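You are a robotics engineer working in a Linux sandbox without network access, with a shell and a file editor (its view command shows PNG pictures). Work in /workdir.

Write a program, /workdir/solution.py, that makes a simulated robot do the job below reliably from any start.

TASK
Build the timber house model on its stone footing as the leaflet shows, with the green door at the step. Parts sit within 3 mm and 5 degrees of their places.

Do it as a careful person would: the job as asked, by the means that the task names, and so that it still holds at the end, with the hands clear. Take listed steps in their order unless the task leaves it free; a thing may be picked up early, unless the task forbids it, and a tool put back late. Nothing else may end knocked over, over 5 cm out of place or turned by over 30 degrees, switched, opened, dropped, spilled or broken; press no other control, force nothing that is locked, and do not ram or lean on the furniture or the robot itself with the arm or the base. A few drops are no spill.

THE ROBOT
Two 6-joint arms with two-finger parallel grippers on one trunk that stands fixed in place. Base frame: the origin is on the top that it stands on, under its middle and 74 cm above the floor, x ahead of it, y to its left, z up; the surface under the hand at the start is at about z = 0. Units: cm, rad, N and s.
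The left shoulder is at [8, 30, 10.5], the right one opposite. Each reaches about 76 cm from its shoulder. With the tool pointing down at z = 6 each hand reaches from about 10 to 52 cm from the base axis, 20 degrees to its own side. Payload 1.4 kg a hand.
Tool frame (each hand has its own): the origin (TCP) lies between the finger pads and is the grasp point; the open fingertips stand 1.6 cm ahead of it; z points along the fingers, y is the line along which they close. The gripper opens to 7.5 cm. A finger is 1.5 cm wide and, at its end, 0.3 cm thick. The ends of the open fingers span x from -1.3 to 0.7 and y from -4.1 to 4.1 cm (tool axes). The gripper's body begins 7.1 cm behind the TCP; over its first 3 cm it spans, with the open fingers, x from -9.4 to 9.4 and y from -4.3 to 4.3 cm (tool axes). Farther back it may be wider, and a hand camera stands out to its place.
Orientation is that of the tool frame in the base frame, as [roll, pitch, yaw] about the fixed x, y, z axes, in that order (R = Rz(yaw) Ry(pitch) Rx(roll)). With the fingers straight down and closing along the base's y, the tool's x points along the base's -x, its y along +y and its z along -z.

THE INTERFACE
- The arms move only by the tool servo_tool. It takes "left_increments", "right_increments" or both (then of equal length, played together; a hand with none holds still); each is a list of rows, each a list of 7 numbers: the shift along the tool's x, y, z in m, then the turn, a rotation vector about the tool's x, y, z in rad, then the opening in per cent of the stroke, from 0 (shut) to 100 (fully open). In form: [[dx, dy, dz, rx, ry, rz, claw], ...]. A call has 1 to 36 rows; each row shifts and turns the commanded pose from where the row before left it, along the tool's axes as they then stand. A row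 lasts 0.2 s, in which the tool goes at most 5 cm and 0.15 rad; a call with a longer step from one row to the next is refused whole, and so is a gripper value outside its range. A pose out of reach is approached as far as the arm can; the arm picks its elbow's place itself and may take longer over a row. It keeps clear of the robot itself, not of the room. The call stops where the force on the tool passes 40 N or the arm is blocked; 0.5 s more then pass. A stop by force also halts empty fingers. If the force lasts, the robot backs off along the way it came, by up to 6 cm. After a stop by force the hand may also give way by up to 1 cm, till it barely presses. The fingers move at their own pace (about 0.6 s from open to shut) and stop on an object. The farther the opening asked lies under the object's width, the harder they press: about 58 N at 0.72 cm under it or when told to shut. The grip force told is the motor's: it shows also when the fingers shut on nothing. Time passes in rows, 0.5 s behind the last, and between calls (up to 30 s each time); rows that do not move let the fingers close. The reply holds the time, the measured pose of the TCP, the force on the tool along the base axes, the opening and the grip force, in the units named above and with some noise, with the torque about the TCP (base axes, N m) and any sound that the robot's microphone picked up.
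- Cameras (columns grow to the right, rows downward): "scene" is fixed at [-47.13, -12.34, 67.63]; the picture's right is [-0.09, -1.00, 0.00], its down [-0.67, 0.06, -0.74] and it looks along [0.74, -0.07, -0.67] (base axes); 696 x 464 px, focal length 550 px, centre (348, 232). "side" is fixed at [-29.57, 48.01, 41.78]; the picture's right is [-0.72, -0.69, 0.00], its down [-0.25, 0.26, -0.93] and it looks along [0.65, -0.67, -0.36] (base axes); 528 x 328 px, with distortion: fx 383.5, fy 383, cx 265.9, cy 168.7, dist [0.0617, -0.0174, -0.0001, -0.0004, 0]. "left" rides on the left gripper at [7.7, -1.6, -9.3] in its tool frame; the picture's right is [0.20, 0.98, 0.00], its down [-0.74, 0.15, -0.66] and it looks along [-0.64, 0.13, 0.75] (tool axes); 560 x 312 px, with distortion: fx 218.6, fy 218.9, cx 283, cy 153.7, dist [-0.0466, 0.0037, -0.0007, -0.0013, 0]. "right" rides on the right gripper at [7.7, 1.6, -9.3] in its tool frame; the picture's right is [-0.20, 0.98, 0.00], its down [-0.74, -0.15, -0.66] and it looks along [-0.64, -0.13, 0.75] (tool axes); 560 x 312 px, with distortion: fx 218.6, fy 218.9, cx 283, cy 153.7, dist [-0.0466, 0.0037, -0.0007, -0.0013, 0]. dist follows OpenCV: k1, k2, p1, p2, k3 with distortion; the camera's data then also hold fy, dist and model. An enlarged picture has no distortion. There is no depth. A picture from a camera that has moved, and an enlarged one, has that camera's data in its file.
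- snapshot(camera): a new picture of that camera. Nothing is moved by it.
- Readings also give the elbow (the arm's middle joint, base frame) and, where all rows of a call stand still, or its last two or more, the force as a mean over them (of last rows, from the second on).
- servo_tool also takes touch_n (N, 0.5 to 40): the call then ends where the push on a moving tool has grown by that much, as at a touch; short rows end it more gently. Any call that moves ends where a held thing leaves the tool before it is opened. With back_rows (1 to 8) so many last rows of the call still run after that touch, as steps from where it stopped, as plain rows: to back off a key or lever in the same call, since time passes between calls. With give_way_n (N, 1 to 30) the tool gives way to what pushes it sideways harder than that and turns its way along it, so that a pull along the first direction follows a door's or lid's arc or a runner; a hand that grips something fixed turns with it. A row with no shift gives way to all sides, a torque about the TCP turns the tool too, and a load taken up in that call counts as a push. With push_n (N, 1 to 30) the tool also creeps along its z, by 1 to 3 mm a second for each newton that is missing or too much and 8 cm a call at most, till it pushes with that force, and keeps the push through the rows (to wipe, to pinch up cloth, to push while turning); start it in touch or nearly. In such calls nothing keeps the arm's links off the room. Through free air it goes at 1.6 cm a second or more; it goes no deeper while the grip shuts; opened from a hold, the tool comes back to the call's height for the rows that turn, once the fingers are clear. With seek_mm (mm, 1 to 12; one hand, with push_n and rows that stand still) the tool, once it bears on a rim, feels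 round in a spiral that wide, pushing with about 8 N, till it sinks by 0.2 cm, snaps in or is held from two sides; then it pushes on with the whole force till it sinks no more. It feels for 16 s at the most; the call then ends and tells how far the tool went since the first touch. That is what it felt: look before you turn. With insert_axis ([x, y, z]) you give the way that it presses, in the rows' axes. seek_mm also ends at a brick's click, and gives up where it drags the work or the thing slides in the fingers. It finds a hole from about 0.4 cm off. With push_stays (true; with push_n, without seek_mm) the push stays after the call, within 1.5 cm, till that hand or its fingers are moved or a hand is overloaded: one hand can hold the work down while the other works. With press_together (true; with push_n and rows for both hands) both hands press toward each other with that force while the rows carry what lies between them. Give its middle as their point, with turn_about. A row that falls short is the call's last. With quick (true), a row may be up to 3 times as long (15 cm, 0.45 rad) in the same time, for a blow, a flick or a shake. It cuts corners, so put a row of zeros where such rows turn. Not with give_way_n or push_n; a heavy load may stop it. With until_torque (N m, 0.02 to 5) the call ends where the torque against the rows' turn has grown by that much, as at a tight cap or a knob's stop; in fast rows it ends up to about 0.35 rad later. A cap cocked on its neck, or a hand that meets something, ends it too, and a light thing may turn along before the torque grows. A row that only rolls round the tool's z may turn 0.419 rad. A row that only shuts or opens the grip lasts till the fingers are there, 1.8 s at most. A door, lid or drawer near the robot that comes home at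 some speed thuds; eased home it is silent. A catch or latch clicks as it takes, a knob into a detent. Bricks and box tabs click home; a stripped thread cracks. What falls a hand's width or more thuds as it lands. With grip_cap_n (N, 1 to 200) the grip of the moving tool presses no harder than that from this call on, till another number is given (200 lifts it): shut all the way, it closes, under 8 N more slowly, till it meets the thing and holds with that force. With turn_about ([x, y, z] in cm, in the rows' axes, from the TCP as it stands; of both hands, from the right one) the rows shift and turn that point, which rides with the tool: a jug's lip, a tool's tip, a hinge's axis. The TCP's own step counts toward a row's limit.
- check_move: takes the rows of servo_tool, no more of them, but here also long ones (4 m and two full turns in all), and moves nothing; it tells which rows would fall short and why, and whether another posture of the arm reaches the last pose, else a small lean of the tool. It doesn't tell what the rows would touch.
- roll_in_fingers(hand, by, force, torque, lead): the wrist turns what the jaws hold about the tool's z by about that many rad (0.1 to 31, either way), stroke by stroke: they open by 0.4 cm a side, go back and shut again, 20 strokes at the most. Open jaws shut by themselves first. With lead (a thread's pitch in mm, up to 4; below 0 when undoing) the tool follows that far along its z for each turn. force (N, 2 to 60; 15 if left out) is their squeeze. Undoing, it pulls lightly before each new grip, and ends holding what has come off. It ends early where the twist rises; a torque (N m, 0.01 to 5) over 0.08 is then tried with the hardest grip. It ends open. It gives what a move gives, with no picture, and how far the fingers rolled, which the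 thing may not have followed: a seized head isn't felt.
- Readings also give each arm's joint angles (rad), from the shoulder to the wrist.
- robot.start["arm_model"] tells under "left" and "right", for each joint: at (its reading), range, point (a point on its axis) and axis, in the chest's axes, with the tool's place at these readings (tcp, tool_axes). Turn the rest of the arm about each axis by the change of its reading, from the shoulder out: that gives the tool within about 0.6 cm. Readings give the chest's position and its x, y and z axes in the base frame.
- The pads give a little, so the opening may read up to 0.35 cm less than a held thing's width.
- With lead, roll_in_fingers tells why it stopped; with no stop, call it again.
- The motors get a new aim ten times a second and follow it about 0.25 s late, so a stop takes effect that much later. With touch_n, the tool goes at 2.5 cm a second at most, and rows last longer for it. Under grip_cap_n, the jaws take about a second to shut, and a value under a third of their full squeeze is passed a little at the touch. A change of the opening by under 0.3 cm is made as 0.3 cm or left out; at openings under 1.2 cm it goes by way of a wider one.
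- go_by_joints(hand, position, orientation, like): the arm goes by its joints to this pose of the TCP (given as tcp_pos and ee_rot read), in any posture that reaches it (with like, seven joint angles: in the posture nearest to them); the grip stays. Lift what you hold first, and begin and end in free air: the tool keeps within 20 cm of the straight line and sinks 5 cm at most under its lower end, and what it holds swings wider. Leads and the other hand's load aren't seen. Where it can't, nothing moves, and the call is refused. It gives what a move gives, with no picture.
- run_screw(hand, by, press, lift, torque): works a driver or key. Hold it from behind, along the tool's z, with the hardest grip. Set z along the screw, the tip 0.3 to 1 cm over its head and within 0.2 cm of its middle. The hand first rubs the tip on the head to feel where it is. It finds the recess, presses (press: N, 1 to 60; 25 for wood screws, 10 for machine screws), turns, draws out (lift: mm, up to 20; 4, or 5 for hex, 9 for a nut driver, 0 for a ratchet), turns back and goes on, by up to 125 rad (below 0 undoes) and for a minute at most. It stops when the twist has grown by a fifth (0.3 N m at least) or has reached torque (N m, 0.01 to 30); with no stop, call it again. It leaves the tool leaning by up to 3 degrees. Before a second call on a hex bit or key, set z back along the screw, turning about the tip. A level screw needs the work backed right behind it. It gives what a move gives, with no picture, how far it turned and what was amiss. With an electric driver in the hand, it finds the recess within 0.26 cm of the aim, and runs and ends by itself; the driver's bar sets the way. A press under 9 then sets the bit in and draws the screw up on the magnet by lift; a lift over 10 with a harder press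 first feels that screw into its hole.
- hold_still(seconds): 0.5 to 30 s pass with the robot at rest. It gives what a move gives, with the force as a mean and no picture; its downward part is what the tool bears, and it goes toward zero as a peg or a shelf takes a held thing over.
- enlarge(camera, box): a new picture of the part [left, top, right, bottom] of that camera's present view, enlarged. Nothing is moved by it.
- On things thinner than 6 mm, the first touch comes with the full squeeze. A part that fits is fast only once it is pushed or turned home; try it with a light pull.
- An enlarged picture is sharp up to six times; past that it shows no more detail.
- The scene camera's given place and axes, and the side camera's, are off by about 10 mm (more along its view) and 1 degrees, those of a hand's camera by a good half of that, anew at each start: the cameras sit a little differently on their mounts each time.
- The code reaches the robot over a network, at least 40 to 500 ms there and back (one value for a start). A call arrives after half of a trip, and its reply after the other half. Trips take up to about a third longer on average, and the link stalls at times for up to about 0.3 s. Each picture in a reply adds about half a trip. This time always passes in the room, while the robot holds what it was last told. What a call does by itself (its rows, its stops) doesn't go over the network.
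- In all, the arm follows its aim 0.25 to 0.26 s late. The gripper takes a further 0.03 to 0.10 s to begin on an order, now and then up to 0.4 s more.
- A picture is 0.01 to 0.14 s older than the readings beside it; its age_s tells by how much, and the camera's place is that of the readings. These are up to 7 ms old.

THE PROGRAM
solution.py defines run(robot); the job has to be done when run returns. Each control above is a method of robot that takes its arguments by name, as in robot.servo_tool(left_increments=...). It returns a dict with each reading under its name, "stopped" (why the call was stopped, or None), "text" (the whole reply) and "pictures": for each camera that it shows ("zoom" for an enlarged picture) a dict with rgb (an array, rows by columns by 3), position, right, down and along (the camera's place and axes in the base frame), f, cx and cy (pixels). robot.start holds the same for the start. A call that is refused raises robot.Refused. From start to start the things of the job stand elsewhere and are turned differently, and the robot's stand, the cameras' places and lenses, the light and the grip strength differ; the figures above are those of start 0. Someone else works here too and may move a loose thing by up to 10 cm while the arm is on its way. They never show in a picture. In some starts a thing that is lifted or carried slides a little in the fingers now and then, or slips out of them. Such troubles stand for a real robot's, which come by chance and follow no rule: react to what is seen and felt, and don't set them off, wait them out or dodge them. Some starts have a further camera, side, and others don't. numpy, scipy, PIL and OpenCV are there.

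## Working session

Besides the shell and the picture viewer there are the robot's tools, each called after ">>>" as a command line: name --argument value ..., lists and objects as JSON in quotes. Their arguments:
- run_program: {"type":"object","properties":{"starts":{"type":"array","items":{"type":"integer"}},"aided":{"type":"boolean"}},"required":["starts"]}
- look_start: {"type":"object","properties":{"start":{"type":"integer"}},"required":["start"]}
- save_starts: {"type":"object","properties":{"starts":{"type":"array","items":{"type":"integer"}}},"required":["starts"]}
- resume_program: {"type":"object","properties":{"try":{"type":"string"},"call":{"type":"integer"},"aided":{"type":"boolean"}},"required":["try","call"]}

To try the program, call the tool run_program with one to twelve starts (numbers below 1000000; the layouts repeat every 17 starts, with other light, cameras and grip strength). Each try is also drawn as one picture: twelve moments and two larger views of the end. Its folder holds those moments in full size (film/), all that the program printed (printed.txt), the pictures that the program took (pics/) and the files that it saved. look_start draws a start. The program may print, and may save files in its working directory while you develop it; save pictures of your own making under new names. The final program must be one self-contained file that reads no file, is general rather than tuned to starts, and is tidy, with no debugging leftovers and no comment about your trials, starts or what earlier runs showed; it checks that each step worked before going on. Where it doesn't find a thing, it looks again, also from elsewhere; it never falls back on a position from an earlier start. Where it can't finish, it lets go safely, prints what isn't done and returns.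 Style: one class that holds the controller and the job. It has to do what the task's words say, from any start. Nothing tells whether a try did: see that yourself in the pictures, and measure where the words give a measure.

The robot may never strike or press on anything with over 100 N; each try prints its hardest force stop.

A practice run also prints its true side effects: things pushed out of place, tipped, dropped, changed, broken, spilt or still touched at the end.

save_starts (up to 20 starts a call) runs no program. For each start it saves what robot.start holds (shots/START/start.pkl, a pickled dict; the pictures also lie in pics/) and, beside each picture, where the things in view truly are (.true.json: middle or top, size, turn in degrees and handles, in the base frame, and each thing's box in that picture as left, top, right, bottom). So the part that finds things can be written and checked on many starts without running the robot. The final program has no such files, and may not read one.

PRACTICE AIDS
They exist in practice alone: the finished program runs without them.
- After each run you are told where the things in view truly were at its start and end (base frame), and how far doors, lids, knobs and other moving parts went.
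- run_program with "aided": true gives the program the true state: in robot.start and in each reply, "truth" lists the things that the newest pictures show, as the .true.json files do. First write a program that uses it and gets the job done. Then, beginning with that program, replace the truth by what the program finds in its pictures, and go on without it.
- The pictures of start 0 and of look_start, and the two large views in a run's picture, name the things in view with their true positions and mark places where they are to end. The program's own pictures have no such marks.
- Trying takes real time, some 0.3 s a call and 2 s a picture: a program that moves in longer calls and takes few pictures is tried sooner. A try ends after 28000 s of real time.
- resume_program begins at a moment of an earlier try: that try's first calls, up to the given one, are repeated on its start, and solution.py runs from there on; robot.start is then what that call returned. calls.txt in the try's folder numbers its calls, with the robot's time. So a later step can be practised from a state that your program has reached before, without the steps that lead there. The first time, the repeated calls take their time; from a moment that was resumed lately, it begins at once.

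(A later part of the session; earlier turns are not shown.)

```bash
cd /workdir; cat src/a_math.py src/d_move.py
```

```text
"""Build the timber house model with two arms and their cameras.

The parts are known solids. A Kalman filter fits their edges to the pictures and so
estimates both where they are and how far the arms' readings are off. Each part is
looked at, picked with a grasp that also suits its place, lined up by eye, lowered
and checked. Units: cm, rad, N.
"""
import contextlib
import itertools
from types import SimpleNamespace as Record

import cv2
import numpy as np
from scipy.linalg import block_diag
from scipy.ndimage import distance_transform_edt, gaussian_filter1d, maximum_filter, maximum_filter1d
from scipy.optimize import linear_sum_assignment
from scipy.sparse.csgraph import dijkstra
from scipy.spatial import ConvexHull
from scipy.spatial.distance import cdist
from scipy.spatial.transform import Rotation

DEG = np.pi / 180
UP = np.array([0.0, 0.0, 1.0])


# ---------------------------------------------------------------- rigid motions

def turn(axis, angle):
    angle = np.asarray(angle, float)
    pose = np.zeros(angle.shape + (4, 4)) + np.eye(4)
    i, j = (axis + 1) % 3, (axis + 2) % 3
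    pose[..., i, i] = pose[..., j, j] = np.cos(angle)
    pose[..., j, i], pose[..., i, j] = np.sin(angle), -np.sin(angle)
    return pose


def shift(x=0.0, y=0.0, z=0.0):
    offset = np.stack(np.broadcast_arrays(x, y, z), -1)
    pose = np.zeros(offset.shape[:-1] + (4, 4)) + np.eye(4)
    pose[..., :3, 3] = offset
    return pose


def frame(axes, origin=(0, 0, 0)):
    """The pose whose x, y and z axes lie nearest to the three given ones."""
    left, _, right = np.linalg.svd(np.transpose(axes))
    pose = shift(*origin)
    pose[:3, :3] = left @ right
    return pose


def inv(pose):
    return np.linalg.inv(pose)


def apply(pose, points):
    return points @ np.swapaxes(pose[..., :3, :3], -1, -2) + pose[..., None, :3, 3]


def from_twist(twist):
    pose = shift(*twist[:3])
    pose[:3, :3] = Rotation.from_rotvec(twist[3:]).as_matrix()
    return pose


def to_twist(pose):
    return np.r_[pose[:3, 3], Rotation.from_matrix(pose[:3, :3]).as_rotvec()]


def angle_of(pose):
    return np.arccos(np.clip((np.trace(pose, axis1=-2, axis2=-1) - 2) / 2, -1, 1))


def nudged(pose, twist):
    """The pose moved by a twist that is given along the base's axes, about the pose's origin."""
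    return shift(*pose[:3, 3]) @ from_twist(twist) @ shift(*-pose[:3, 3]) @ pose


def adjoint(pose):
    """Takes a small twist in the pose's own axes to the base frame."""
    rotation = pose[:3, :3]
    lever = np.cross(pose[:3, 3], rotation.T).T
    return np.block([[rotation, lever], [np.zeros((3, 3)), rotation]])


def along(ways, lengths):
    """Shifts by these lengths along these ways."""
    return shift(*np.moveaxis(np.asarray(lengths)[..., None] * ways, -1, 0))


def unit(vectors):
    return vectors / np.maximum(np.linalg.norm(vectors, axis=-1, keepdims=True), 1e-9)


# ---------------------------------------------------------------- the robot

JOINT_AXES = (2, 1, 1, 1, 0, 2)
JOINT_OFFSETS = shift(np.array([0, 2, 0, -6, 0, 0]), 0, np.array([0, 0, 26.4, 24.5, 7.4, 0]))
TCP = shift(4.4, 0, 16.62)
LOWER = np.array([-2.583, -1.536, 0.035, -1.536, -1.536, -2.059])
UPPER = np.array([2.583, 2.059, 3.054, 1.536, 1.536, 2.059])
FRICTION = np.array([0.006, 0.010, 0.012, 0.005, 0.010, 0.010])  # how far a joint trails its aim
LEAD = np.array([0.0035, 0.010, 0.0055, 0.005, 0.005, 0.0045])  # by how much its aim must lead a moving joint
LEAD_BIAS = np.array([0, -0.003, 0.0045, -0.004, 0, 0])
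SIDEWAYS = np.array([True, False, False, False, True, True])    # the joints that rest in a vertical move
LINK_MASSES = np.array([0, 1.47, 0.98, 0.47, 0.4, 0.7])
LINK_CENTRES = np.array([[0, 0, 0], [0, 0, 13], [-5, 0, 12], [0, 0, 5], [0, 0, 2], [0.5, 0, 6]])
LEVERS = np.array([40, 40, 35, 22, 18, 10])                     # how far the hand moves for a joint's turn
PARKED = np.array([0, -0.35, 1.3, 1.45, 0, 0])
MARGIN = 2.0                                                    # kept around the arm on its way
OVERHANG = 16                                                   # how far the hands go beyond the things
STROKE = 7.5
EMPTY = 0.25                                                    # fingers this close hold nothing
ROW_UNITS = np.array([100, 100, 100, 1, 1, 1])

# What the filter learns of an arm, six numbers each: (expected value, spread).
ARM_ERRORS = (
    ([0, 0.005, 0, 0, 0, 0], [0.015, 0.025, 0.025, 0.045, 0.045, 0.045]),        # joint zeros
    ([0, 0.0012, 0.0004, 0.006, 0.013, 0], [1e-4, 1e-3, 1e-3, 6e-3, 0.01, 1e-4]),  # sag per N m
    ([0.45, 0.07, 0.05, 0.1, 0.08, 0.14], [0.15, 0.06, 0.06, 0.1, 0.08, 0.1]),  # play per lag
    ([0] * 6, [0.001, 0.001, 0.0012, 0.0015, 0.0015, 0.0015]),                  # the rest
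    ([0, 0, 0, 0, -0.012, 0], [0.9, 0.5, 0.35, 0.009, 0.013, 0.002]),           # shoulder's place
    ([0] * 6, [0.45, 0.45, 0.9, 0.01, 0.01, 0.01]),                             # camera's mount
)

# The robot's bulk as balls (x, y, z, radius), link by link.
LINK_BALLS = (
    [(0, 0, -6, 3.9), (2, 0, 0, 3.7)],
    [(0, 0, z, 3.8) for z in (5, 9, 13, 17, 21)] + [(0, 0, 26.4, 5)],
    [(-4, 0, 3, 4.8), (-6, 0, 24.5, 4.5)] + [(-6, 0, z, 3.7) for z in (7, 11, 15, 19)],
    [(-3.5, 0, 2, 3.8), (-5, 0, 7.4, 4.2)],
    [(0, 0, 0, 4)],
)
HAND_BALLS = ([(x, y, -7.5, 1.7) for x in (-8.4, -5.8, -3.2, -0.6) for y in (-3.4, -1.1, 1.1, 3.4)]
              + [(-4.4, 0, z, 3.4) for z in (-11, -14)] + [(-8.4, 0, -9.8, 1.8)]
              + [(x, 0, -11.8, 1.3) for x in (0, 2, 4, 6)])
FINGER_ROWS = ((1.3, -0.9, 0.3), (0.7, -1.5, 0.36), (0, -2.2, 0.46), (-0.8, -3, 0.6),  # z, far x, radius
               (-1.8, -4, 0.8), (-3, -5.4, 1), (-4.5, -8, 1.3), (-6, -9.6, 1.5))
FINGER_BALLS = np.array([(x, r, z, r) for z, far, r in FINGER_ROWS
                         for x in np.linspace(0.7 - r, far + r, 2 + int((0.7 - far - 2 * r) / (1.3 * r)))])
STAND_BALLS = np.array([(0, 0, 2, 5), (0, 0, 8, 4), (-13, 0, 65, 7.5)]  # the mast and the arms' feet
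                       + [(max(-0.38 * (z - 8), -15), 0, z, 2.7) for z in range(12, 61, 3)]
                       + [(x, y0 + y, -0.8, 2.3) for x in (4, 8) for y0 in (-30, 30) for y in (-8.5, -6, 6, 8.5)])


def link_poses(angles):
    """The six links in the shoulder's frame; the angles may come in any array of sixes."""
    poses, pose = [], np.eye(4)
    for k, axis in enumerate(JOINT_AXES):
        pose = pose @ JOINT_OFFSETS[k] @ turn(axis, angles[..., k])
        poses.append(pose)
    return np.stack(poses, -3)


def forward(angles):
    return link_poses(angles)[..., 5, :, :] @ TCP


def inverse(pose):
    """Joint angles for tool poses in the shoulder's frame; nan where out of reach."""
    upper, fore, bend = 26.4, np.hypot(24.5, 6), np.arctan2(6, 24.5)
    wrist = (pose @ inv(TCP))[..., :3, 3]
    pan = np.arctan2(wrist[..., 1], wrist[..., 0])
    rest = turn(2, -pan) @ pose
    pitch = np.arctan2(rest[..., 0, 2], rest[..., 2, 2]) % (2 * np.pi)
    out = np.hypot(wrist[..., 0], wrist[..., 1]) - 2 - 7.4 * np.sin(pitch)
    up = wrist[..., 2] - 7.4 * np.cos(pitch)
    cosine = (out ** 2 + up ** 2 - upper ** 2 - fore ** 2) / (2 * upper * fore)
    elbow = np.arccos(np.where(np.abs(cosine) < 1, cosine, np.nan))
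    lean = np.arctan2(out, up) - np.arctan2(fore * np.sin(elbow), upper + fore * cosine)
    return np.stack([pan, lean, elbow + bend, pitch - lean - elbow - bend,
                     -np.arcsin(np.clip(rest[..., 1, 2], -1, 1)),
                     np.arctan2(rest[..., 1, 0], rest[..., 1, 1])], -1)


def joint_room(angles):
    """How far the angles are from joint limits and from a straight or locked arm."""
    room = np.minimum(angles - LOWER, UPPER - angles) - [0, 0, 0.45, 0, 0.2, 0]
    wrist = link_poses(angles)[..., 4, :2, 3]
    off_axis = (wrist[..., 0] * np.cos(angles[..., 0]) + wrist[..., 1] * np.sin(angles[..., 0]) - 9) / 20
    return np.nan_to_num(np.minimum(room.min(-1), off_axis), nan=-1)


def efforts(path):
    """How many rows each step along a path of joint angles takes at an even pace."""
    poses = forward(path)
    steps = inv(poses[:-1]) @ poses[1:]
    return np.maximum(np.linalg.norm(steps[:, :3, 3], axis=1) / 3.6, angle_of(steps) / 0.12)


def gravity_torques(angles):
    poses = link_poses(angles)
    centres = apply(poses, LINK_CENTRES[:, None])[..., 0, :]
    torques = []
    for k, axis in enumerate(JOINT_AXES):
        lever = LINK_MASSES[k:] @ (centres[..., k:, :] - poses[..., k, None, :3, 3])
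        torques.append((np.cross(lever, [0, 0, -0.0981]) * poses[..., k, :3, axis]).sum(-1))
    return np.stack(torques, -1)


# ---------------------------------------------------------------- the parts

CREAM, BLACK, PINE, BROWN, RED, WHITE, GREEN, GREY = range(8)
PAINTS = (  # hue, least and most brightness, tolerance
    ((1, 0.92, 0.785), 18, 250, 0.035), ((1, 0.97, 0.97), 0, 48, 0.12),
    ((1, 0.77, 0.48), 18, 255, 0.06), ((1, 0.58, 0.32), 6, 190, 0.06),
    ((1, 0.25, 0.22), 6, 190, 0.13), ((1, 0.93, 0.86), 12, 255, 0.1),
    ((0.35, 1, 0.5), 12, 160, 0.15), ((1, 1, 1), 28, 255, 0.04))


def box(x0, x1, y0, y1, z0, z1):
    return np.array(list(itertools.product((x0, x1), (y0, y1), (z0, z1))), float)


def block(half_x, half_y, z0, z1, x=0.0):
    return box(x - half_x, x + half_x, -half_y, half_y, z0, z1)


def prism(axis, start, end, outline):
    return np.array([np.insert(np.array(p, float), axis, t) for p in outline for t in (start, end)])


def rod(x, *rings):
    return np.array([(x + r * np.cos(a), r * np.sin(a), z) for z, r in rings
                     for a in np.arange(12) * np.pi / 6])


def footing_solids():
    solids = [(block(4.97, 8, 0.8, 2), CREAM)]
    for side in (-1, 1):
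        span = (0, 6 * side - 1.03, 6 * side + 1.03)
        solids.append((box(7.03 * side, 10 * side, -8, 8, 0.8, 2), CREAM))
        solids.append((prism(*span, [(s * y, z) for s in (-1, 1)
                                     for y, z in ((2.96, 0.8), (2.96, 1.86), (2.85, 2))]), CREAM))
        solids += [(prism(*span, [(8 * s, 0.8), (8 * s, 2), (5.15 * s, 2), (5.04 * s, 1.86),
                                  (5.04 * s, 0.8)]), CREAM) for s in (-1, 1)]
    return solids + [(block(10, 8, 0, 0.8), BLACK), (box(-1.78, 1.78, -7.38, -5.82, 2, 2.5), PINE)]


def post_solids():
    lip = [(-1, 0), (-0.355, 0), (-0.355, 7.65), (-0.5, 7.8), (-1, 7.8)]
    corner = np.vstack([box(0.355, 1, 0.355, 1, 0, 7.65), box(0.5, 1, 0.5, 1, 7.8, 7.8)[::2]])
    shaft = [box(-1, 0.5, -1, 0.5, 0, 7.8), prism(0, 0.5, 1, lip), prism(1, 0.5, 1, lip), corner]
    return [(np.vstack([np.maximum(solid, [-1, -1, 0.15]), solid[solid[:, 2] == 0].clip(-0.85, 0.85)]), BROWN)
            for solid in shaft] + [(rod(0, (7.8, 0.355), (9.45, 0.355), (9.8, 0.2)), PINE)]


def wall_solids(half_length, *windows):
    return [(block(half_length, 0.3, 0, 6.5), RED)] + [(block(1.12, 0.305, 2.44, 5.09, x), GREY) for x in windows]


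def gable_solids():
    return [(block(1, 5.8, 0, 1.2), BROWN), (block(0.4, 0.65, 1.2, 3.45), RED)] + [
        (prism(0, -0.4, 0.4, [(0.65 * s, 1.2), (5.8 * s, 1.2), (0.8 * s, 4.7), (0.65 * s, 4.55)]), RED)
        for s in (-1, 1)]


def roof_solids():
    return [(block(8.6, 0.9, 5, 6.4), BLACK)] + [
        (prism(0, -8.6, 8.6, [(7.17 * s, 0), (7.18 * s, 0.62), (0.9 * s, 5), (0.6 * s, 4.53)]), BLACK)
        for s in (-1, 1)]


def rack_solids():
    cuts = [-9.85] + [y + 0.38 * s for y in SLOTS for s in (-1, 1)] + [9.85]
    return [(block(4.48, 9.85, 0, 0.6), PINE)] + [
        (box(-4.48, 4.48, a, b, 0.6, 2.2), PINE) for a, b in zip(cuts[::2], cuts[1::2])]


SLOTS = (-8.25, -2.75, 2.75, 8.25)
SOLIDS = {  # each thing as convex solids with their paints; the origin is the middle of its foot
    "footing": footing_solids(),
    "post": post_solids(),
    "end wall": wall_solids(3.425, 0),
    "window wall": wall_solids(5.425, -2.2, 2.2),
    "door wall": wall_solids(5.425, -3.2, 3.2) + [(block(1.41, 0.305, 0.01, 5.33), GREY),
                                                  (block(1.1, 0.31, 0.02, 5.04), GREEN)],
    "plate": [(block(7.6, 0.985, 0, 1), PINE)] + [(rod(x, (-0.005, 0.425), (1.005, 0.425)), BLACK)
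                                                  for x in (-6, 6)],
    "gable": gable_solids(),
    "ridge beam": [(block(7.8, 0.6, 0.62, 2), PINE), (block(5.55, 0.6, 0, 0.62), PINE),
                   (block(0.4, 0.4, 2, 5.2), PINE)],
    "roof": roof_solids(),
    "chimney": [(block(1.1, 1.1, 0, 3), WHITE), (block(0.46, 0.46, -0.005, 3.005), BLACK)],
    "rack": rack_solids(),
    "full rack": rack_solids() + [(box(-3.425, 3.425, y - 0.3, y + 0.3, 0.6, 7.1), RED) for y in SLOTS],
    "leaflet": [(prism(0, -21, 21, [(-9.65, 0), (-9.3, 0), (6, 26.5), (5.65, 26.5)]), WHITE),
                (block(21, 9.65, 0, 0.3), WHITE)]
    + [(prism(0, x - 0.15, x + 0.15, [(-9.2, 0.3), (9.65, 0.3), (1, 18)]), WHITE) for x in (-10.7, 10.7)],
}


def depths(shape, points):
    """For each point and solid: how far outside of it the point lies (at least)."""
    return np.maximum.reduceat(points @ shape.planes[:, :3].T + shape.planes[:, 3], shape.first, axis=-1)


def make_shape(kind):
    """The faces of a thing, and points along its edges."""
    planes, paints, points, ways, lengths = [], [], [], [], []
    for corners, paint in SOLIDS[kind]:
        faces = np.unique(ConvexHull(corners).equations.round(6), axis=0)
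        planes.append(faces)
        paints += [paint] * len(faces)
        on_face = np.abs(corners @ faces[:, :3].T + faces[:, 3]) < 1e-4
        for i, j in itertools.combinations(range(len(corners)), 2):
            if (on_face[i] & on_face[j]).sum() >= 2:
                edge = corners[j] - corners[i]
                count = int(np.clip(round(np.linalg.norm(edge) / 0.25), 1, 60))
                points += list(corners[i] + np.outer(np.arange(count) + 0.5, edge / count))
                ways += [unit(edge)] * count
                lengths += [np.linalg.norm(edge)] * count
    corners = np.vstack([c for c, _ in SOLIDS[kind]])
    sizes = [len(p) for p in planes]
    shape = Record(planes=np.vstack(planes), first=np.cumsum([0] + sizes[:-1]), paints=np.array(paints),
                   solid=np.repeat(np.arange(len(sizes)), sizes), corners=corners,
                   solids=SOLIDS[kind], low=corners.min(0), high=corners.max(0))
    shape.middle, shape.radius = (shape.low + shape.high) / 2, np.linalg.norm(shape.high - shape.low) / 2

    # Keep only edges that show: not those buried, or where two solids of one paint lie flush.
    points, ways, lengths = np.array(points), np.array(ways), np.array(lengths)
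    across = unit(np.cross(ways, [0.31, 0.52, 0.79]))
    around = np.arange(24)[:, None, None] * np.pi / 12
    depth = depths(shape, points + 0.003 * (across * np.cos(around) + np.cross(ways, across) * np.sin(around)))
    inside, paint = depth.min(-1) < 0, shape.paints[shape.first][depth.argmin(-1)]
    mixed = np.where(inside, paint, -1).max(0) > np.where(inside, paint, 99).min(0)
    shows = np.flatnonzero((inside.sum(0) < 24) & ((inside.sum(0) != 12) | mixed))
< truncated lines 328-499 >
...ss=[5.15 * side]))
                       for side in (-1, 1)]),
    "chimney": make_part(4, 1.4, 1.4, [(closing, 2.2, along_x([0], 1, 1.5)) for closing in (ACROSS_X, ACROSS_Y)]),
}
LOOSE_HEIGHT = 11  # no loose part stands higher
HOVER = 1.8      # how far above its first obstacle a hand or part arrives
LEEWAY = 1.8     # how much wider than a part the fingers open
GRIP_FORCE = 35
TOUCH_FORCE = 14  # ends a move down
SLANTS = (0, 1.7)  # how far aside a hand may set out, for each cm above a grasp
DETOUR = 12  # what a change of grasp costs, against the ease of grasps
INDIRECT = 4  # the most that a move with such a change is worth

    # ------------------------------------------------------------ moving

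    def rows(self, arm, aims):
        """The rows that lead through these joint aims, and the pose that they end in."""
        rows, command = [], arm.command
        for pose in forward(np.array(aims)):
            step = (to_twist(inv(command) @ pose) / ROW_UNITS).round(4)
            command = command @ from_twist(step * ROW_UNITS)
            rows.append([*step.tolist(), float(arm.claw)])
        return {arm.name + "_increments": rows}, command

    def allowed(self, arm, corners):
        """Whether the robot would follow a way through these angles: it keeps its own distance from itself."""
        aims = self.paced(arm, self.readings_for(arm, np.array(corners)))
        aims = aims[::-1 - len(aims) // 36][::-1]
        return "fall short" not in self.robot.check_move(**self.rows(arm, aims)[0])["text"]

    def play(self, arm, aims, **options):
        """Send the arm through these joint aims, a row each where that is not too long."""
        path = np.vstack([arm.aim, aims])
        if np.isnan(path).any():
            raise RuntimeError(f"the {arm.name} arm does not reach")
        aims = np.vstack([np.linspace(a, b, 2 + int(effort / 1.15))[1:]
                          for a, b, effort in zip(path, path[1:], efforts(path))])
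        for start in range(0, len(aims), 36):
            rows, command = self.rows(arm, aims[start:start + 36])
            reply = self.robot.servo_tool(**rows, **options)
            arm.command, arm.aim = command, inverse(command)
            self.take_readings(reply)
            short = np.abs(arm.stance.read - arm.aim).max() > 0.08
            if reply["stopped"] or "out of reach" in reply["text"]:  # the robot then holds the pose it got to
                print('   short', arm.stance.read, arm.aim)  # DEBUG
                self.take_readings(reply, fresh=arm)
            if reply["stopped"] or short:
                raise RuntimeError(f"the {arm.name} arm was stopped: {reply['stopped'] or 'it fell short'}")
            if arm.held and arm.stance.gap < EMPTY:
                raise RuntimeError(f"the {arm.held.kind} has slipped out")

    def paced(self, arm, corners):
        """Aims along straight joint moves through the corners, easing in and out."""
        corners = [arm.aim, *corners]
        path = np.vstack([np.linspace(a, b, 24, endpoint=False) for a, b in zip(corners, corners[1:])] + corners[-1:])
        effort = np.r_[0, np.cumsum(efforts(path) + 1e-9)]
        speeds = np.r_[0.25, 0.6, np.ones(int(effort[-1])), 0.6, 0.25]
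        marks = np.cumsum(speeds) / speeds.sum() * effort[-1]
        return np.column_stack([np.interp(marks, effort, joint) for joint in path.T])

    def solve(self, arm, poses):
        """Angles for tool poses. Where the wrist does not bend so far, the tool leans out about its low end."""
        poses = inv(self.shoulder(arm)) @ poses
        pivot = arm.held.local[:3, 3] if arm.held else TIP
        for _ in range(12):
            angles = inverse(poses)
            excess = np.nan_to_num(self.readings_for(arm, angles)[..., 3] - UPPER[3] + 0.05).clip(0)
            if excess.max() < 1e-3:
                break
            hinge = shift(*np.moveaxis(poses @ [*pivot, 1], -1, 0)[:3]) @ turn(2, np.nan_to_num(angles[..., 0]))
            poses = hinge @ turn(1, -0.7 * excess) @ inv(hinge) @ poses
        return angles

    def readings_for(self, arm, angles):
        zero, sag, _, rest = arm.errors[:24].reshape(4, 6)
        return angles - zero - sag * gravity_torques(angles) - rest

    def set_gap(self, arm, gap, **options):
        arm.claw = float(np.clip(100 * gap / STROKE, 0, 100))
        self.play(arm, [arm.aim] * 2, **options)

    def other(self, arm):
        return self.arms[arm is self.arms[0]]

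    def clearance(self, arm, angles, gap, scene, load=None, alone=False):
        """For each row of angles, the least room around the arm and its load (points in the tool's frame)."""
        centres, radii = self.balls(arm, angles, gap)
        radii = radii + 0.5 * (np.arange(len(radii)) >= 2 * len(FINGER_BALLS))
        own, own_radii = centres[:, -8:], radii[-8:]
        centres, radii = centres[:, :-2], radii[:-2]
        if load is not None:
            centres = np.concatenate([apply(self.shoulder(arm) @ forward(angles), load), centres], 1)
            radii = np.r_[np.zeros(len(load)), radii]
        other = self.other(arm)
        fixed = [STAND_BALLS, self.standing_balls(other)[-2:] + [0, 0, 0, 3]]
        if not alone:
            fixed += [self.standing_balls(other)[3::2] + [0, 0, -sink, 1.5 + self.shyness] for sink in other.sinks]
        fixed = np.vstack(fixed)
        to_fixed = (cdist(centres.reshape(-1, 3), fixed[:, :3]) - fixed[:, 3]).min(1).reshape(centres.shape[:2])
        room = np.minimum(distance(scene, centres), to_fixed)
        hand = centres[:, :-15]
        room[:, :-15] = np.minimum.reduce([
            room[:, :-15], hand[..., 2] - self.headroom,
            (np.linalg.norm(hand[:, :, None] - own[:, None], axis=-1) - own_radii).min(-1) - 0.7,
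            -(hand[..., :2] @ self.bounds[:, :2].T + self.bounds[:, 2]).max(-1)])
        above_table = (centres[..., 2] - radii).min(1)
        return np.minimum((room - radii).min(1), np.where(above_table < 1, 4 * above_table, above_table + 3))

    def mark_bounds(self):
        """Nothing is known of the room, so the hands keep near the robot and the things of the job."""
        points = [(x, y) for x in (0, 42) for y in (-30, 30)]
        points += [p for shape, pose in self.scene() for p in apply(pose, shape.corners)[:, :2]]
        self.bounds = ConvexHull(points).equations - [0, 0, OVERHANG]

    def room_to_move(self, arm, angles):
        """The clearance of the arm as it now is, with what it holds."""
        load = arm.held and apply(arm.held.local, arm.held.shape.skin)
        return self.clearance(arm, angles, arm.stance.gap, self.scene([arm.held]), load)

    def postures(self, arm, count):
        """Random joint angles that hold the hand over the table."""
        angles = self.random.uniform([-0.8, -0.7, 0.6, 0.4, -1.1, -1.95], [2.2, 0.9, 2.2, 1.5, 1.1, 1.95], (30000, 6))
        angles[:, 0] *= -arm.side
        angles = angles[np.abs(angles[:, 1:4].sum(1) - 2.6) < 0.9]
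        tools = (self.shoulder(arm) @ forward(angles))[:, :3, 3]
        over = (tools[:, 2] > self.headroom + 4) & (tools[:, :2] @ self.bounds[:, :2].T + self.bounds[:, 2] < -4).all(1)
        angles = angles[over][:count]
        return angles[joint_room(angles) > 0.04]

    def route(self, arm, goal):
        """Corners of a free way to the goal's angles, or None. Near its ends it may be as tight as they are."""
        ends = np.array([self.angles(arm), goal])
        tight = np.minimum(self.room_to_move(arm, ends) - 0.25, MARGIN)

        def spare(angles):
            margin = np.minimum((tight + 0.1 * np.abs(angles[:, None] - ends) @ LEVERS).min(1), MARGIN)
            within = joint_room(angles) > min(0, *joint_room(ends)) - 0.01
            return np.where(within, self.room_to_move(arm, angles) - margin, -1)

        def free(a, b):
            return spare(np.linspace(a, b, 3 + int(np.abs(b - a) @ LEVERS / 2.5))).min() >= 0

        if free(*ends):
            return [goal]
        nodes = [ends - [0, lean, lift, -tip * (lean + lift), 0, 0]
                 for lean in (0, 0.15, 0.4) for lift in (-0.1, 0.1, 0.3, 0.6) for tip in (0, 1)]
        nodes += [self.postures(arm, 350), [PARKED]]
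        for spread in (0.08, 0.15, 0.25, 0.4):
            shares = np.r_[[0, 1] * 25, self.random.random(30)][:, None]
            nodes.append(ends[0] + shares * (ends[1] - ends[0]) + spread * self.random.normal(size=(len(shares), 6)))
        nodes = np.vstack(nodes)
        nodes = np.vstack([ends, nodes[spare(nodes) > 0.3]])
        costs, tried = cdist(nodes * LEVERS, nodes * LEVERS) ** 1.3 + 10, set()
        for _ in range(400):
            before = dijkstra(costs, indices=1, return_predecessors=True)[1]
            if before[0] < 0:
                break
            path = [0]
            while path[-1] != 1:
                path.append(before[path[-1]])
            for a, b in zip(path, path[1:]):
                if (a, b) not in tried and not free(nodes[a], nodes[b]):
                    costs[a, b] = costs[b, a] = np.inf
                    break
                tried.add((a, b))
            else:
                return list(nodes[path[1:]])
        return None

    def try_travel(self, arm, goal, *beyond):
        """Go to the goal's angles if there is a free way, and the robot allows it and the angles beyond."""
        if np.isnan([goal, *beyond]).any():
            return False
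        arm.way = UP
        if np.abs(goal - self.angles(arm)).max() < 0.03:
            return True
        for shyness in (0, 2, 4):
            self.shyness = shyness
            corners = self.route(arm, goal)
            self.shyness = 0
            if corners is None:
                break
            if self.allowed(arm, [*corners, *beyond]):
                arm.leads = []
                self.play(arm, self.paced(arm, self.readings_for(arm, np.array(corners))))
                return True
        return False

    def travel(self, arm, goal, *beyond):
        if not self.try_travel(arm, goal, *beyond):
            raise RuntimeError(f"the {arm.name} arm has no free way")

    def make_way(self, arm, angles):
        """Park the other arm where it leaves this one room at these angles."""
        other = self.other(arm)
        needed = self.balls(arm, angles, STROKE)[0].reshape(-1, 3)
        choices = np.array([PARKED + [pan * other.side, lean, -lean, 0, 0, 0]
                            for lean in (0, 0.35) for pan in (0, 0.35, 0.7)])
        room = [min(cdist(centres, needed).min(), 18) for centres in self.balls(other, choices, 0)[0]]
        choice = choices[np.argmax(room * (self.room_to_move(other, choices) > MARGIN))]
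        if not self.try_travel(other, choice):  # this arm may be shutting it in
            self.travel(arm, PARKED)
            self.travel(other, choice)

    def unfold(self, arm):
        """Draw the hand straight back from where it starts, then raise it."""
        arm.claw = 0.0
        step = to_twist(inv(arm.command) @ forward(PARKED + [0, 0.2, 0.4, 0, 0, 0]))
        line = inverse(np.array([arm.command @ from_twist(step * share) for share in np.linspace(0.2, 1, 5)]))
        self.play(arm, self.paced(arm, [*line, PARKED]))

    def aims_for(self, arm, poses, senses):
        """The aims that bring the tool to these poses when the joints come turning in these senses."""
        lead = LEAD_BIAS + senses * LEAD
        for earlier, seen in arm.leads[-4:]:
            lead = lead + (earlier == senses) * (seen - lead) * 0.5
        return self.readings_for(arm, self.solve(arm, poses)) + (1 + arm.errors[12:18]) * lead

    def slide(self, arm, goal):
        """Move the tool straight along its way, in or out, to the goal."""
        height = (self.pose(arm) - goal)[:3, 3] @ arm.way
        shares = np.linspace(0, 1, 4 + int(abs(height) / 0.7))
        line = along(arm.way, height * (1 - shares) ** 1.3) @ goal
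        senses = np.sign(np.gradient(self.solve(arm, line), axis=0))
        aims = np.where(SIDEWAYS & (arm.way[2] == 1), arm.aim, self.aims_for(arm, line, senses))[1:]
        self.play(arm, aims, **({"touch_n": TOUCH_FORCE} if height > 0 else {}))

    def withdraw(self, arm, least=0):
        """Draw the hand straight out along its way by so much at least, and on till it is clear of things."""
        poses = along(arm.way, least + np.arange(16)) @ self.pose(arm)
        angles = self.solve(arm, poses)
        angles = angles[np.minimum.accumulate(joint_room(self.readings_for(arm, angles))) > -0.05]
        best = 0
        if len(angles):
            room = np.minimum(self.room_to_move(arm, angles), 1.5)
            best = np.argmax(room - 0.02 * np.arange(len(room)) - 9 * (np.minimum.accumulate(room) < room[0] - 0.5))
        while best and not self.allowed(arm, [angles[best]]):
            best //= 2
        if least + best:
            self.slide(arm, poses[best])

    def steer(self, arm, goal, points, tolerance):
        """Come along the hand's way onto the goal, anew till the points (tool frame) are in line with their places.

        The joints stick, so small corrections fail; each joint backs off and comes again from the same side.
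        """
        wanted, idle = self.solve(arm, goal), SIDEWAYS & (arm.way[2] == 1)
        climb = self.solve(arm, along(arm.way, 1.2) @ goal) - wanted
        if np.isnan(climb).any():
            raise RuntimeError(f"the {arm.name} arm does not reach")
        senses = np.where(idle, 1, -np.sign(climb))
        climb = np.where(idle, 0, -senses * np.maximum(np.abs(climb), 3.5 * LEAD))

        def miss(joints):
            tools = self.shoulder(arm) @ forward(np.array([np.where(joints, self.angles(arm), wanted), wanted]))
            offsets = np.subtract(*apply(tools, points))
            return np.linalg.norm(offsets - 0.7 * np.outer(offsets @ arm.way, arm.way), axis=1).max()

        for attempt in range(6):
            if arm.leads and miss(True) < tolerance * (1 + 0.15 * attempt):
                break
            again = idle & [not arm.leads or miss(joint) > 0.4 * tolerance for joint in np.eye(6, dtype=bool)]
            aim = np.where(idle & ~again, arm.aim, self.aims_for(arm, goal, senses))
            back = again * 4 * LEAD
            if np.abs(aim - arm.aim).max() < 0.05:
                rows = [np.where(idle, arm.aim, aim + climb)]
            else:
                rows = list(self.paced(arm, [aim + climb - back]))
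            rows += [aim + climb - back * share for share in ((1, 1, 0.5, 0.2, 0) if again.any() else (0,))]
            rows += [aim + climb * share for share in (0.7, 0.4, 0.2, 0.07, 0)]
            self.play(arm, rows)
            arm.leads.append((senses * (again | ~idle), arm.aim - arm.stance.read))
        if miss(True) > 1:
            raise RuntimeError(f"the {arm.name} arm does not get there")
        print('      steered', round(miss(True),2), ((self.angles(arm)-wanted)*1000).round(0))  # DEBUG
```

```bash
cd /workdir; sed -n 325,510p src/a_math.py
```

```text
    inside, paint = depth.min(-1) < 0, shape.paints[shape.first][depth.argmin(-1)]
    mixed = np.where(inside, paint, -1).max(0) > np.where(inside, paint, 99).min(0)
    shows = np.flatnonzero((inside.sum(0) < 24) & ((inside.sum(0) != 12) | mixed))
    shows = shows[np.sort(np.unique((points[shows] * 20).round(), axis=0, return_index=True)[1])]
    if kind == "leaflet":  # its foot is lost in its shadow
        shows = shows[points[shows, 2] > 0.5]
    shape.points, shape.ways, shape.lengths = points[shows], ways[shows], lengths[shows]
    shape.steps = shape.lengths / np.clip((shape.lengths / 0.25).round(), 1, 60)
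    shape.skin = shape.points[np.unique((shape.points / 1.2).round(), axis=0, return_index=True)[1]]
    if kind == "footing":  # the sockets' walls lie in deep shade
        upright = np.abs(shape.planes[:, 2]) < 0.1
        shape.paints[upright & (np.abs(shape.planes[:, 3]) < 7.5) & (shape.paints == CREAM)] = BLACK
    return shape


def surface_samples(shape, count, random):
    """Points strewn evenly over a thing, with their normals and paints."""
    hulls = [(ConvexHull(corners), paint) for corners, paint in shape.solids]
    triangles = np.vstack([hull.points[hull.simplices] for hull, _ in hulls])
    faces = np.vstack([np.c_[hull.equations[:, :3], [paint] * hull.nsimplex] for hull, paint in hulls])
    areas = np.linalg.norm(np.cross(*np.moveaxis(triangles[:, 1:] - triangles[:, :1], 1, 0)), axis=1)
    picks = random.choice(len(areas), 10 * count, p=areas / areas.sum())
    points, faces = (random.dirichlet([1, 1, 1], len(picks))[..., None] * triangles[picks]).sum(1), faces[picks]
    outer = np.flatnonzero((depths(shape, points + 0.002 * faces[:, :3]).min(-1) > 0) & (faces[:, 3] != GREY))[:count]
    return points[outer], faces[outer, :3], faces[outer, 3].astype(int)


SHAPES = {kind: make_shape(kind) for kind in SOLIDS}
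FALLEN = {"gable": [(1, 99.7)], "roof": [(0, 136.6), (1, 90), (0, 180)], "footing": [], "leaflet": [],
          "rack": [], "full rack": []}
LEVEL_AXES = np.array([np.eye(4), turn(2, np.pi / 2), turn(1, np.pi / 2)])  # turn a thing's x, y or z to lie along x


def resting(shape, turned):
    """The thing turned as this pose is, and laid on the table with its middle over the origin."""
    pose = frame(turned[:3, :3].T) @ shift(*-shape.middle)
    return shift(z=-apply(pose, shape.corners)[:, 2].min()) @ pose


def laid_flat(shape, pose):
    """The thing tipped onto its side that is nearest to the table, its middle staying over the same spot."""
    axis = np.abs(pose[2, :3]).argmax()
    normal = pose[:3, axis] * np.sign(pose[2, axis])
    tipped = from_twist(np.r_[0, 0, 0, unit(np.cross(normal, UP)) * np.arccos(min(normal[2], 1))])
    return shift(*(pose @ [*shape.middle, 1])[:2]) @ resting(shape, tipped @ pose)


def fallen_rests(kind):
    """The ways in which a thing can lie when it does not stand upright."""
    return [resting(SHAPES[kind], turn(axis, angle * DEG)) for axis, angle in FALLEN.get(kind, [(0, 90)])]


def lookalikes(kind, pose):
    """The pose, and others that the paints alone do not tell from it."""
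    yaws = {"post": (0, 30, 60), "chimney": (0, 30, 60), "leaflet": (0, 180)}.get(kind, [0])
    if pose[2, 2] < 0.9:
        yaws = (0, 90, 180, 270) if kind == "end wall" else (0, 180)
    middle = shift(*apply(pose, SHAPES[kind].middle[None])[0])
    return [middle @ turn(2, yaw * DEG) @ inv(middle) @ pose for yaw in yaws]


def flipped(kind, pose):
    """The poses in which a thing has much the same outline. One that is alike either way up is taken as upright."""
    quarters = np.arange(4) * np.pi / 2
    turns = {"end wall": turn(1, quarters), "window wall": turn(1, quarters[::2]), "door wall": turn(1, quarters[::2]),
             "plate": turn(0, quarters), "chimney": np.vstack([turn(0, quarters), turn(1, quarters[1::2])])}
    middle = shift(*SHAPES[kind].middle)
    poses = pose @ middle @ turns.get(kind, [np.eye(4)]) @ inv(middle)
    return [pose for pose in poses if pose[2, 2] > -0.1 or kind not in ("plate", "chimney")]


def cast(scene, rays):
    """Where rays from the origin first meet the scene, a list of (shape, pose)."""
    hit = Record(depth=np.full(len(rays), 1e3), paint=np.full(len(rays), -1), normal=np.zeros((len(rays), 3)))
    headings = unit(rays)
    for shape, pose in scene:
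        middle = pose[:3, :3] @ shape.middle + pose[:3, 3]
        near = np.flatnonzero(middle @ middle - (headings @ middle) ** 2 < shape.radius ** 2)
        if not len(near):
            continue
        normals = shape.planes[:, :3] @ pose[:3, :3].T
        slope = rays[near] @ normals.T + 1e-12
        reach = (normals @ pose[:3, 3] - shape.planes[:, 3]) / slope
        entering = np.where(slope < 0, reach, -1e9)
        enter = np.maximum.reduceat(entering, shape.first, axis=1)
        leave = np.minimum.reduceat(np.where(slope > 0, reach, 1e9), shape.first, axis=1)
        enter[(enter > leave) | (enter < 0)] = 1e9
        nearer = enter.min(1) < hit.depth[near]
        near, enter = near[nearer], enter[nearer]
        face = np.where(shape.solid == enter.argmin(1)[:, None], entering[nearer], -1e9).argmax(1)
        hit.depth[near], hit.paint[near], hit.normal[near] = enter.min(1), shape.paints[face], normals[face]
    return hit


def distance(scene, points, limit=9.0):
    """How far the points are from the scene at least, up to the limit."""
    flat = points.reshape(-1, 3)
    least = np.full(len(flat), limit)
    for shape, pose in scene:
        middle = pose[:3, :3] @ shape.middle + pose[:3, 3]
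        near = np.flatnonzero(((flat - middle) ** 2).sum(1) < (shape.radius + limit) ** 2)
        local = apply(inv(pose), flat[near])
        rough = np.linalg.norm(np.maximum(np.abs(local - shape.middle) - shape.high + shape.middle, 0), axis=1)
        close = rough < least[near]
        fine = depths(shape, local[close]).min(-1)
        near = near[close]
        least[near] = np.minimum(least[near], np.where(fine > 0, np.maximum(fine, rough[close]), fine))
    return least.reshape(points.shape[:-1])


# ---------------------------------------------------------------- the job

STEPS = [(kind, shift(x, y, z) @ turn(2, yaw * DEG)) for kind, x, y, z, yaw in (  # in the footing's frame
    ("post", -6, 4, 0.8, 270), ("post", 6, 4, 0.8, 180), ("post", -6, -4, 0.8, 0), ("post", 6, -4, 0.8, 90),
    ("window wall", 0, 4, 2, 0), ("end wall", -6, 0, 2, 90), ("end wall", 6, 0, 2, 90),
    ("door wall", 0, -4, 2, 0), ("plate", 0, 4, 8.6, 0), ("plate", 0, -4, 8.6, 0),
    ("gable", -6, 0, 9.6, 0), ("gable", 6, 0, 9.6, 0), ("ridge beam", 0, 0, 12.4, 0),
    ("roof", 0, 0, 9.8, 0), ("chimney", 0, 0, 16.2, 0))]
TIP = np.array([-0.3, 0, 1.3])  # the middle of the fingertips
ACROSS_X, ACROSS_Y, ACROSS_Z = turn(2, np.pi / 2), np.eye(4), turn(0, np.pi / 2)


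def make_part(symmetry, passes, enters, grips, makeshifts=()):
    """How a part is handled.

    It looks the same so many times in a turn. Coming down to its place, it passes the top of what is
    around it at one height and enters its fit at another. Each grip gives a frame whose y is the line
    along which the fingers close, the width there, places for the fingertips, the best first, and skews
    that closing the fingers will undo. Makeshift grips only serve to pick up a part that has fallen over.
    """
    grasps = []
    for number, (closing, width, places, *skews) in enumerate([*grips, *makeshifts]):
        for place, skew, flip, tilt in itertools.product(places, (0, *skews), (0, 180), np.arange(48) * 7.5 * DEG):
            corner = 0.55 * abs(np.sin(tilt)) * (1 if np.cos(tilt) < 0.2 else -1)
            pose = shift(*place) @ closing @ shift(z=corner) @ turn(2, (flip + skew) * DEG) @ turn(1, tilt)
            drawback = 0.08 * np.linalg.norm(np.subtract(place, places[0])) + 0.1 * abs(skew)
            grasps.append((pose @ shift(*-TIP), closing[:3, 1], width, drawback, number < len(grips) and not skew))
    poses, normals, widths, drawbacks, firm = map(np.array, zip(*grasps))
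    return Record(turns=turn(2, np.arange(symmetry) * 2 * np.pi / symmetry), passes=passes, enters=enters,
                  grasps=poses, normals=normals, widths=widths, drawbacks=drawbacks, firm=firm)


def way_out(tools, slant):
    """The ways by which tools leave their grasps: up across the closing line, and by the slant to the tool's back."""
    closing, back = tools[..., :3, 1], -tools[..., :3, 2]
    up = unit(UP - closing * np.where(np.abs(closing[..., 2:]) > 0.1, closing[..., 2:], 0))
    return unit(up + slant * unit(back - up * (back * up).sum(-1, keepdims=True)))


def along_x(offsets, *heights, across=(0,)):
    return [(x, y, z) for z in heights for offset in offsets for x in {offset, -offset} for y in across]


def wall_part(length, *offsets):
    faces = (-0.12, 0.12)
    makeshifts = [(ACROSS_Z, 6.5, along_x([0, length / 4, length / 2 - 0.9], 3.25, across=faces)),
                  (ACROSS_Y, 0.6, along_x([0, length / 2 - 1.2], 5.3, 1.2)),
                  (ACROSS_X, length, along_x([0], 3.25, 1.2, 5.3, across=faces))]
    return make_part(2, 8.6, 6.6, [(ACROSS_Y, 0.6, along_x([0, *offsets], 4.2, 2.75))],
                     [grip for grip in makeshifts if grip[1] < STROKE])


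PARTS = {
    "post": make_part(1, 1.2, 1.2, [(closing, 2, along_x([0], 4.8, 6)) for closing in (ACROSS_X, ACROSS_Y)]),
    "end wall": wall_part(6.85, 1, 2.3),
    "window wall": wall_part(10.85, 2.5),
    "door wall": wall_part(10.85, 2.5),
    "plate": make_part(2, 2, 2, [(ACROSS_Y, 1.97, along_x([0, 2, 4], 0.5))], [(ACROSS_Z, 1, along_x([0, 4], 0.5))]),
    "gable": make_part(2, 1, 1, [(ACROSS_X, 0.8, [(0, y, 2.35) for y in (0, -1.2, 1.2)])],
                       [(ACROSS_X @ ACROSS_Z, 1.2,
                         [(x, y, 0.6) for y in (0, -3.5, 3.5) for x in (-0.82, 0.82)])]),
    "ridge beam": make_part(2, 1.9, 1.9, [(ACROSS_Y, 1.2, along_x([0, 2, 4], 0.8))],
                            [(ACROSS_Z, 2, along_x([2.5, 4.5], 1))]),
    "roof": make_part(2, 7.85, 2.9, [(ACROSS_Y, 1.8, along_x([0, 2.5, 5], 5.55), -15, 15)],
                      [(turn(0, 55 * DEG * side), 0.52, along_x([0, 5.5], 1.7, across=[5.15 * side]))
                       for side in (-1, 1)]),
    "chimney": make_part(4, 1.4, 1.4, [(closing, 2.2, along_x([0], 1, 1.5)) for closing in (ACROSS_X, ACROSS_Y)]),
}
LOOSE_HEIGHT = 11  # no loose part stands higher
HOVER = 1.8      # how far above its first obstacle a hand or part arrives
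LEEWAY = 1.8     # how much wider than a part the fingers open
GRIP_FORCE = 35
TOUCH_FORCE = 14  # ends a move down
SLANTS = (0, 1.7)  # how far aside a hand may set out, for each cm above a grasp
DETOUR = 12  # what a change of grasp costs, against the ease of grasps
INDIRECT = 4  # the most that a move with such a change is worth
```

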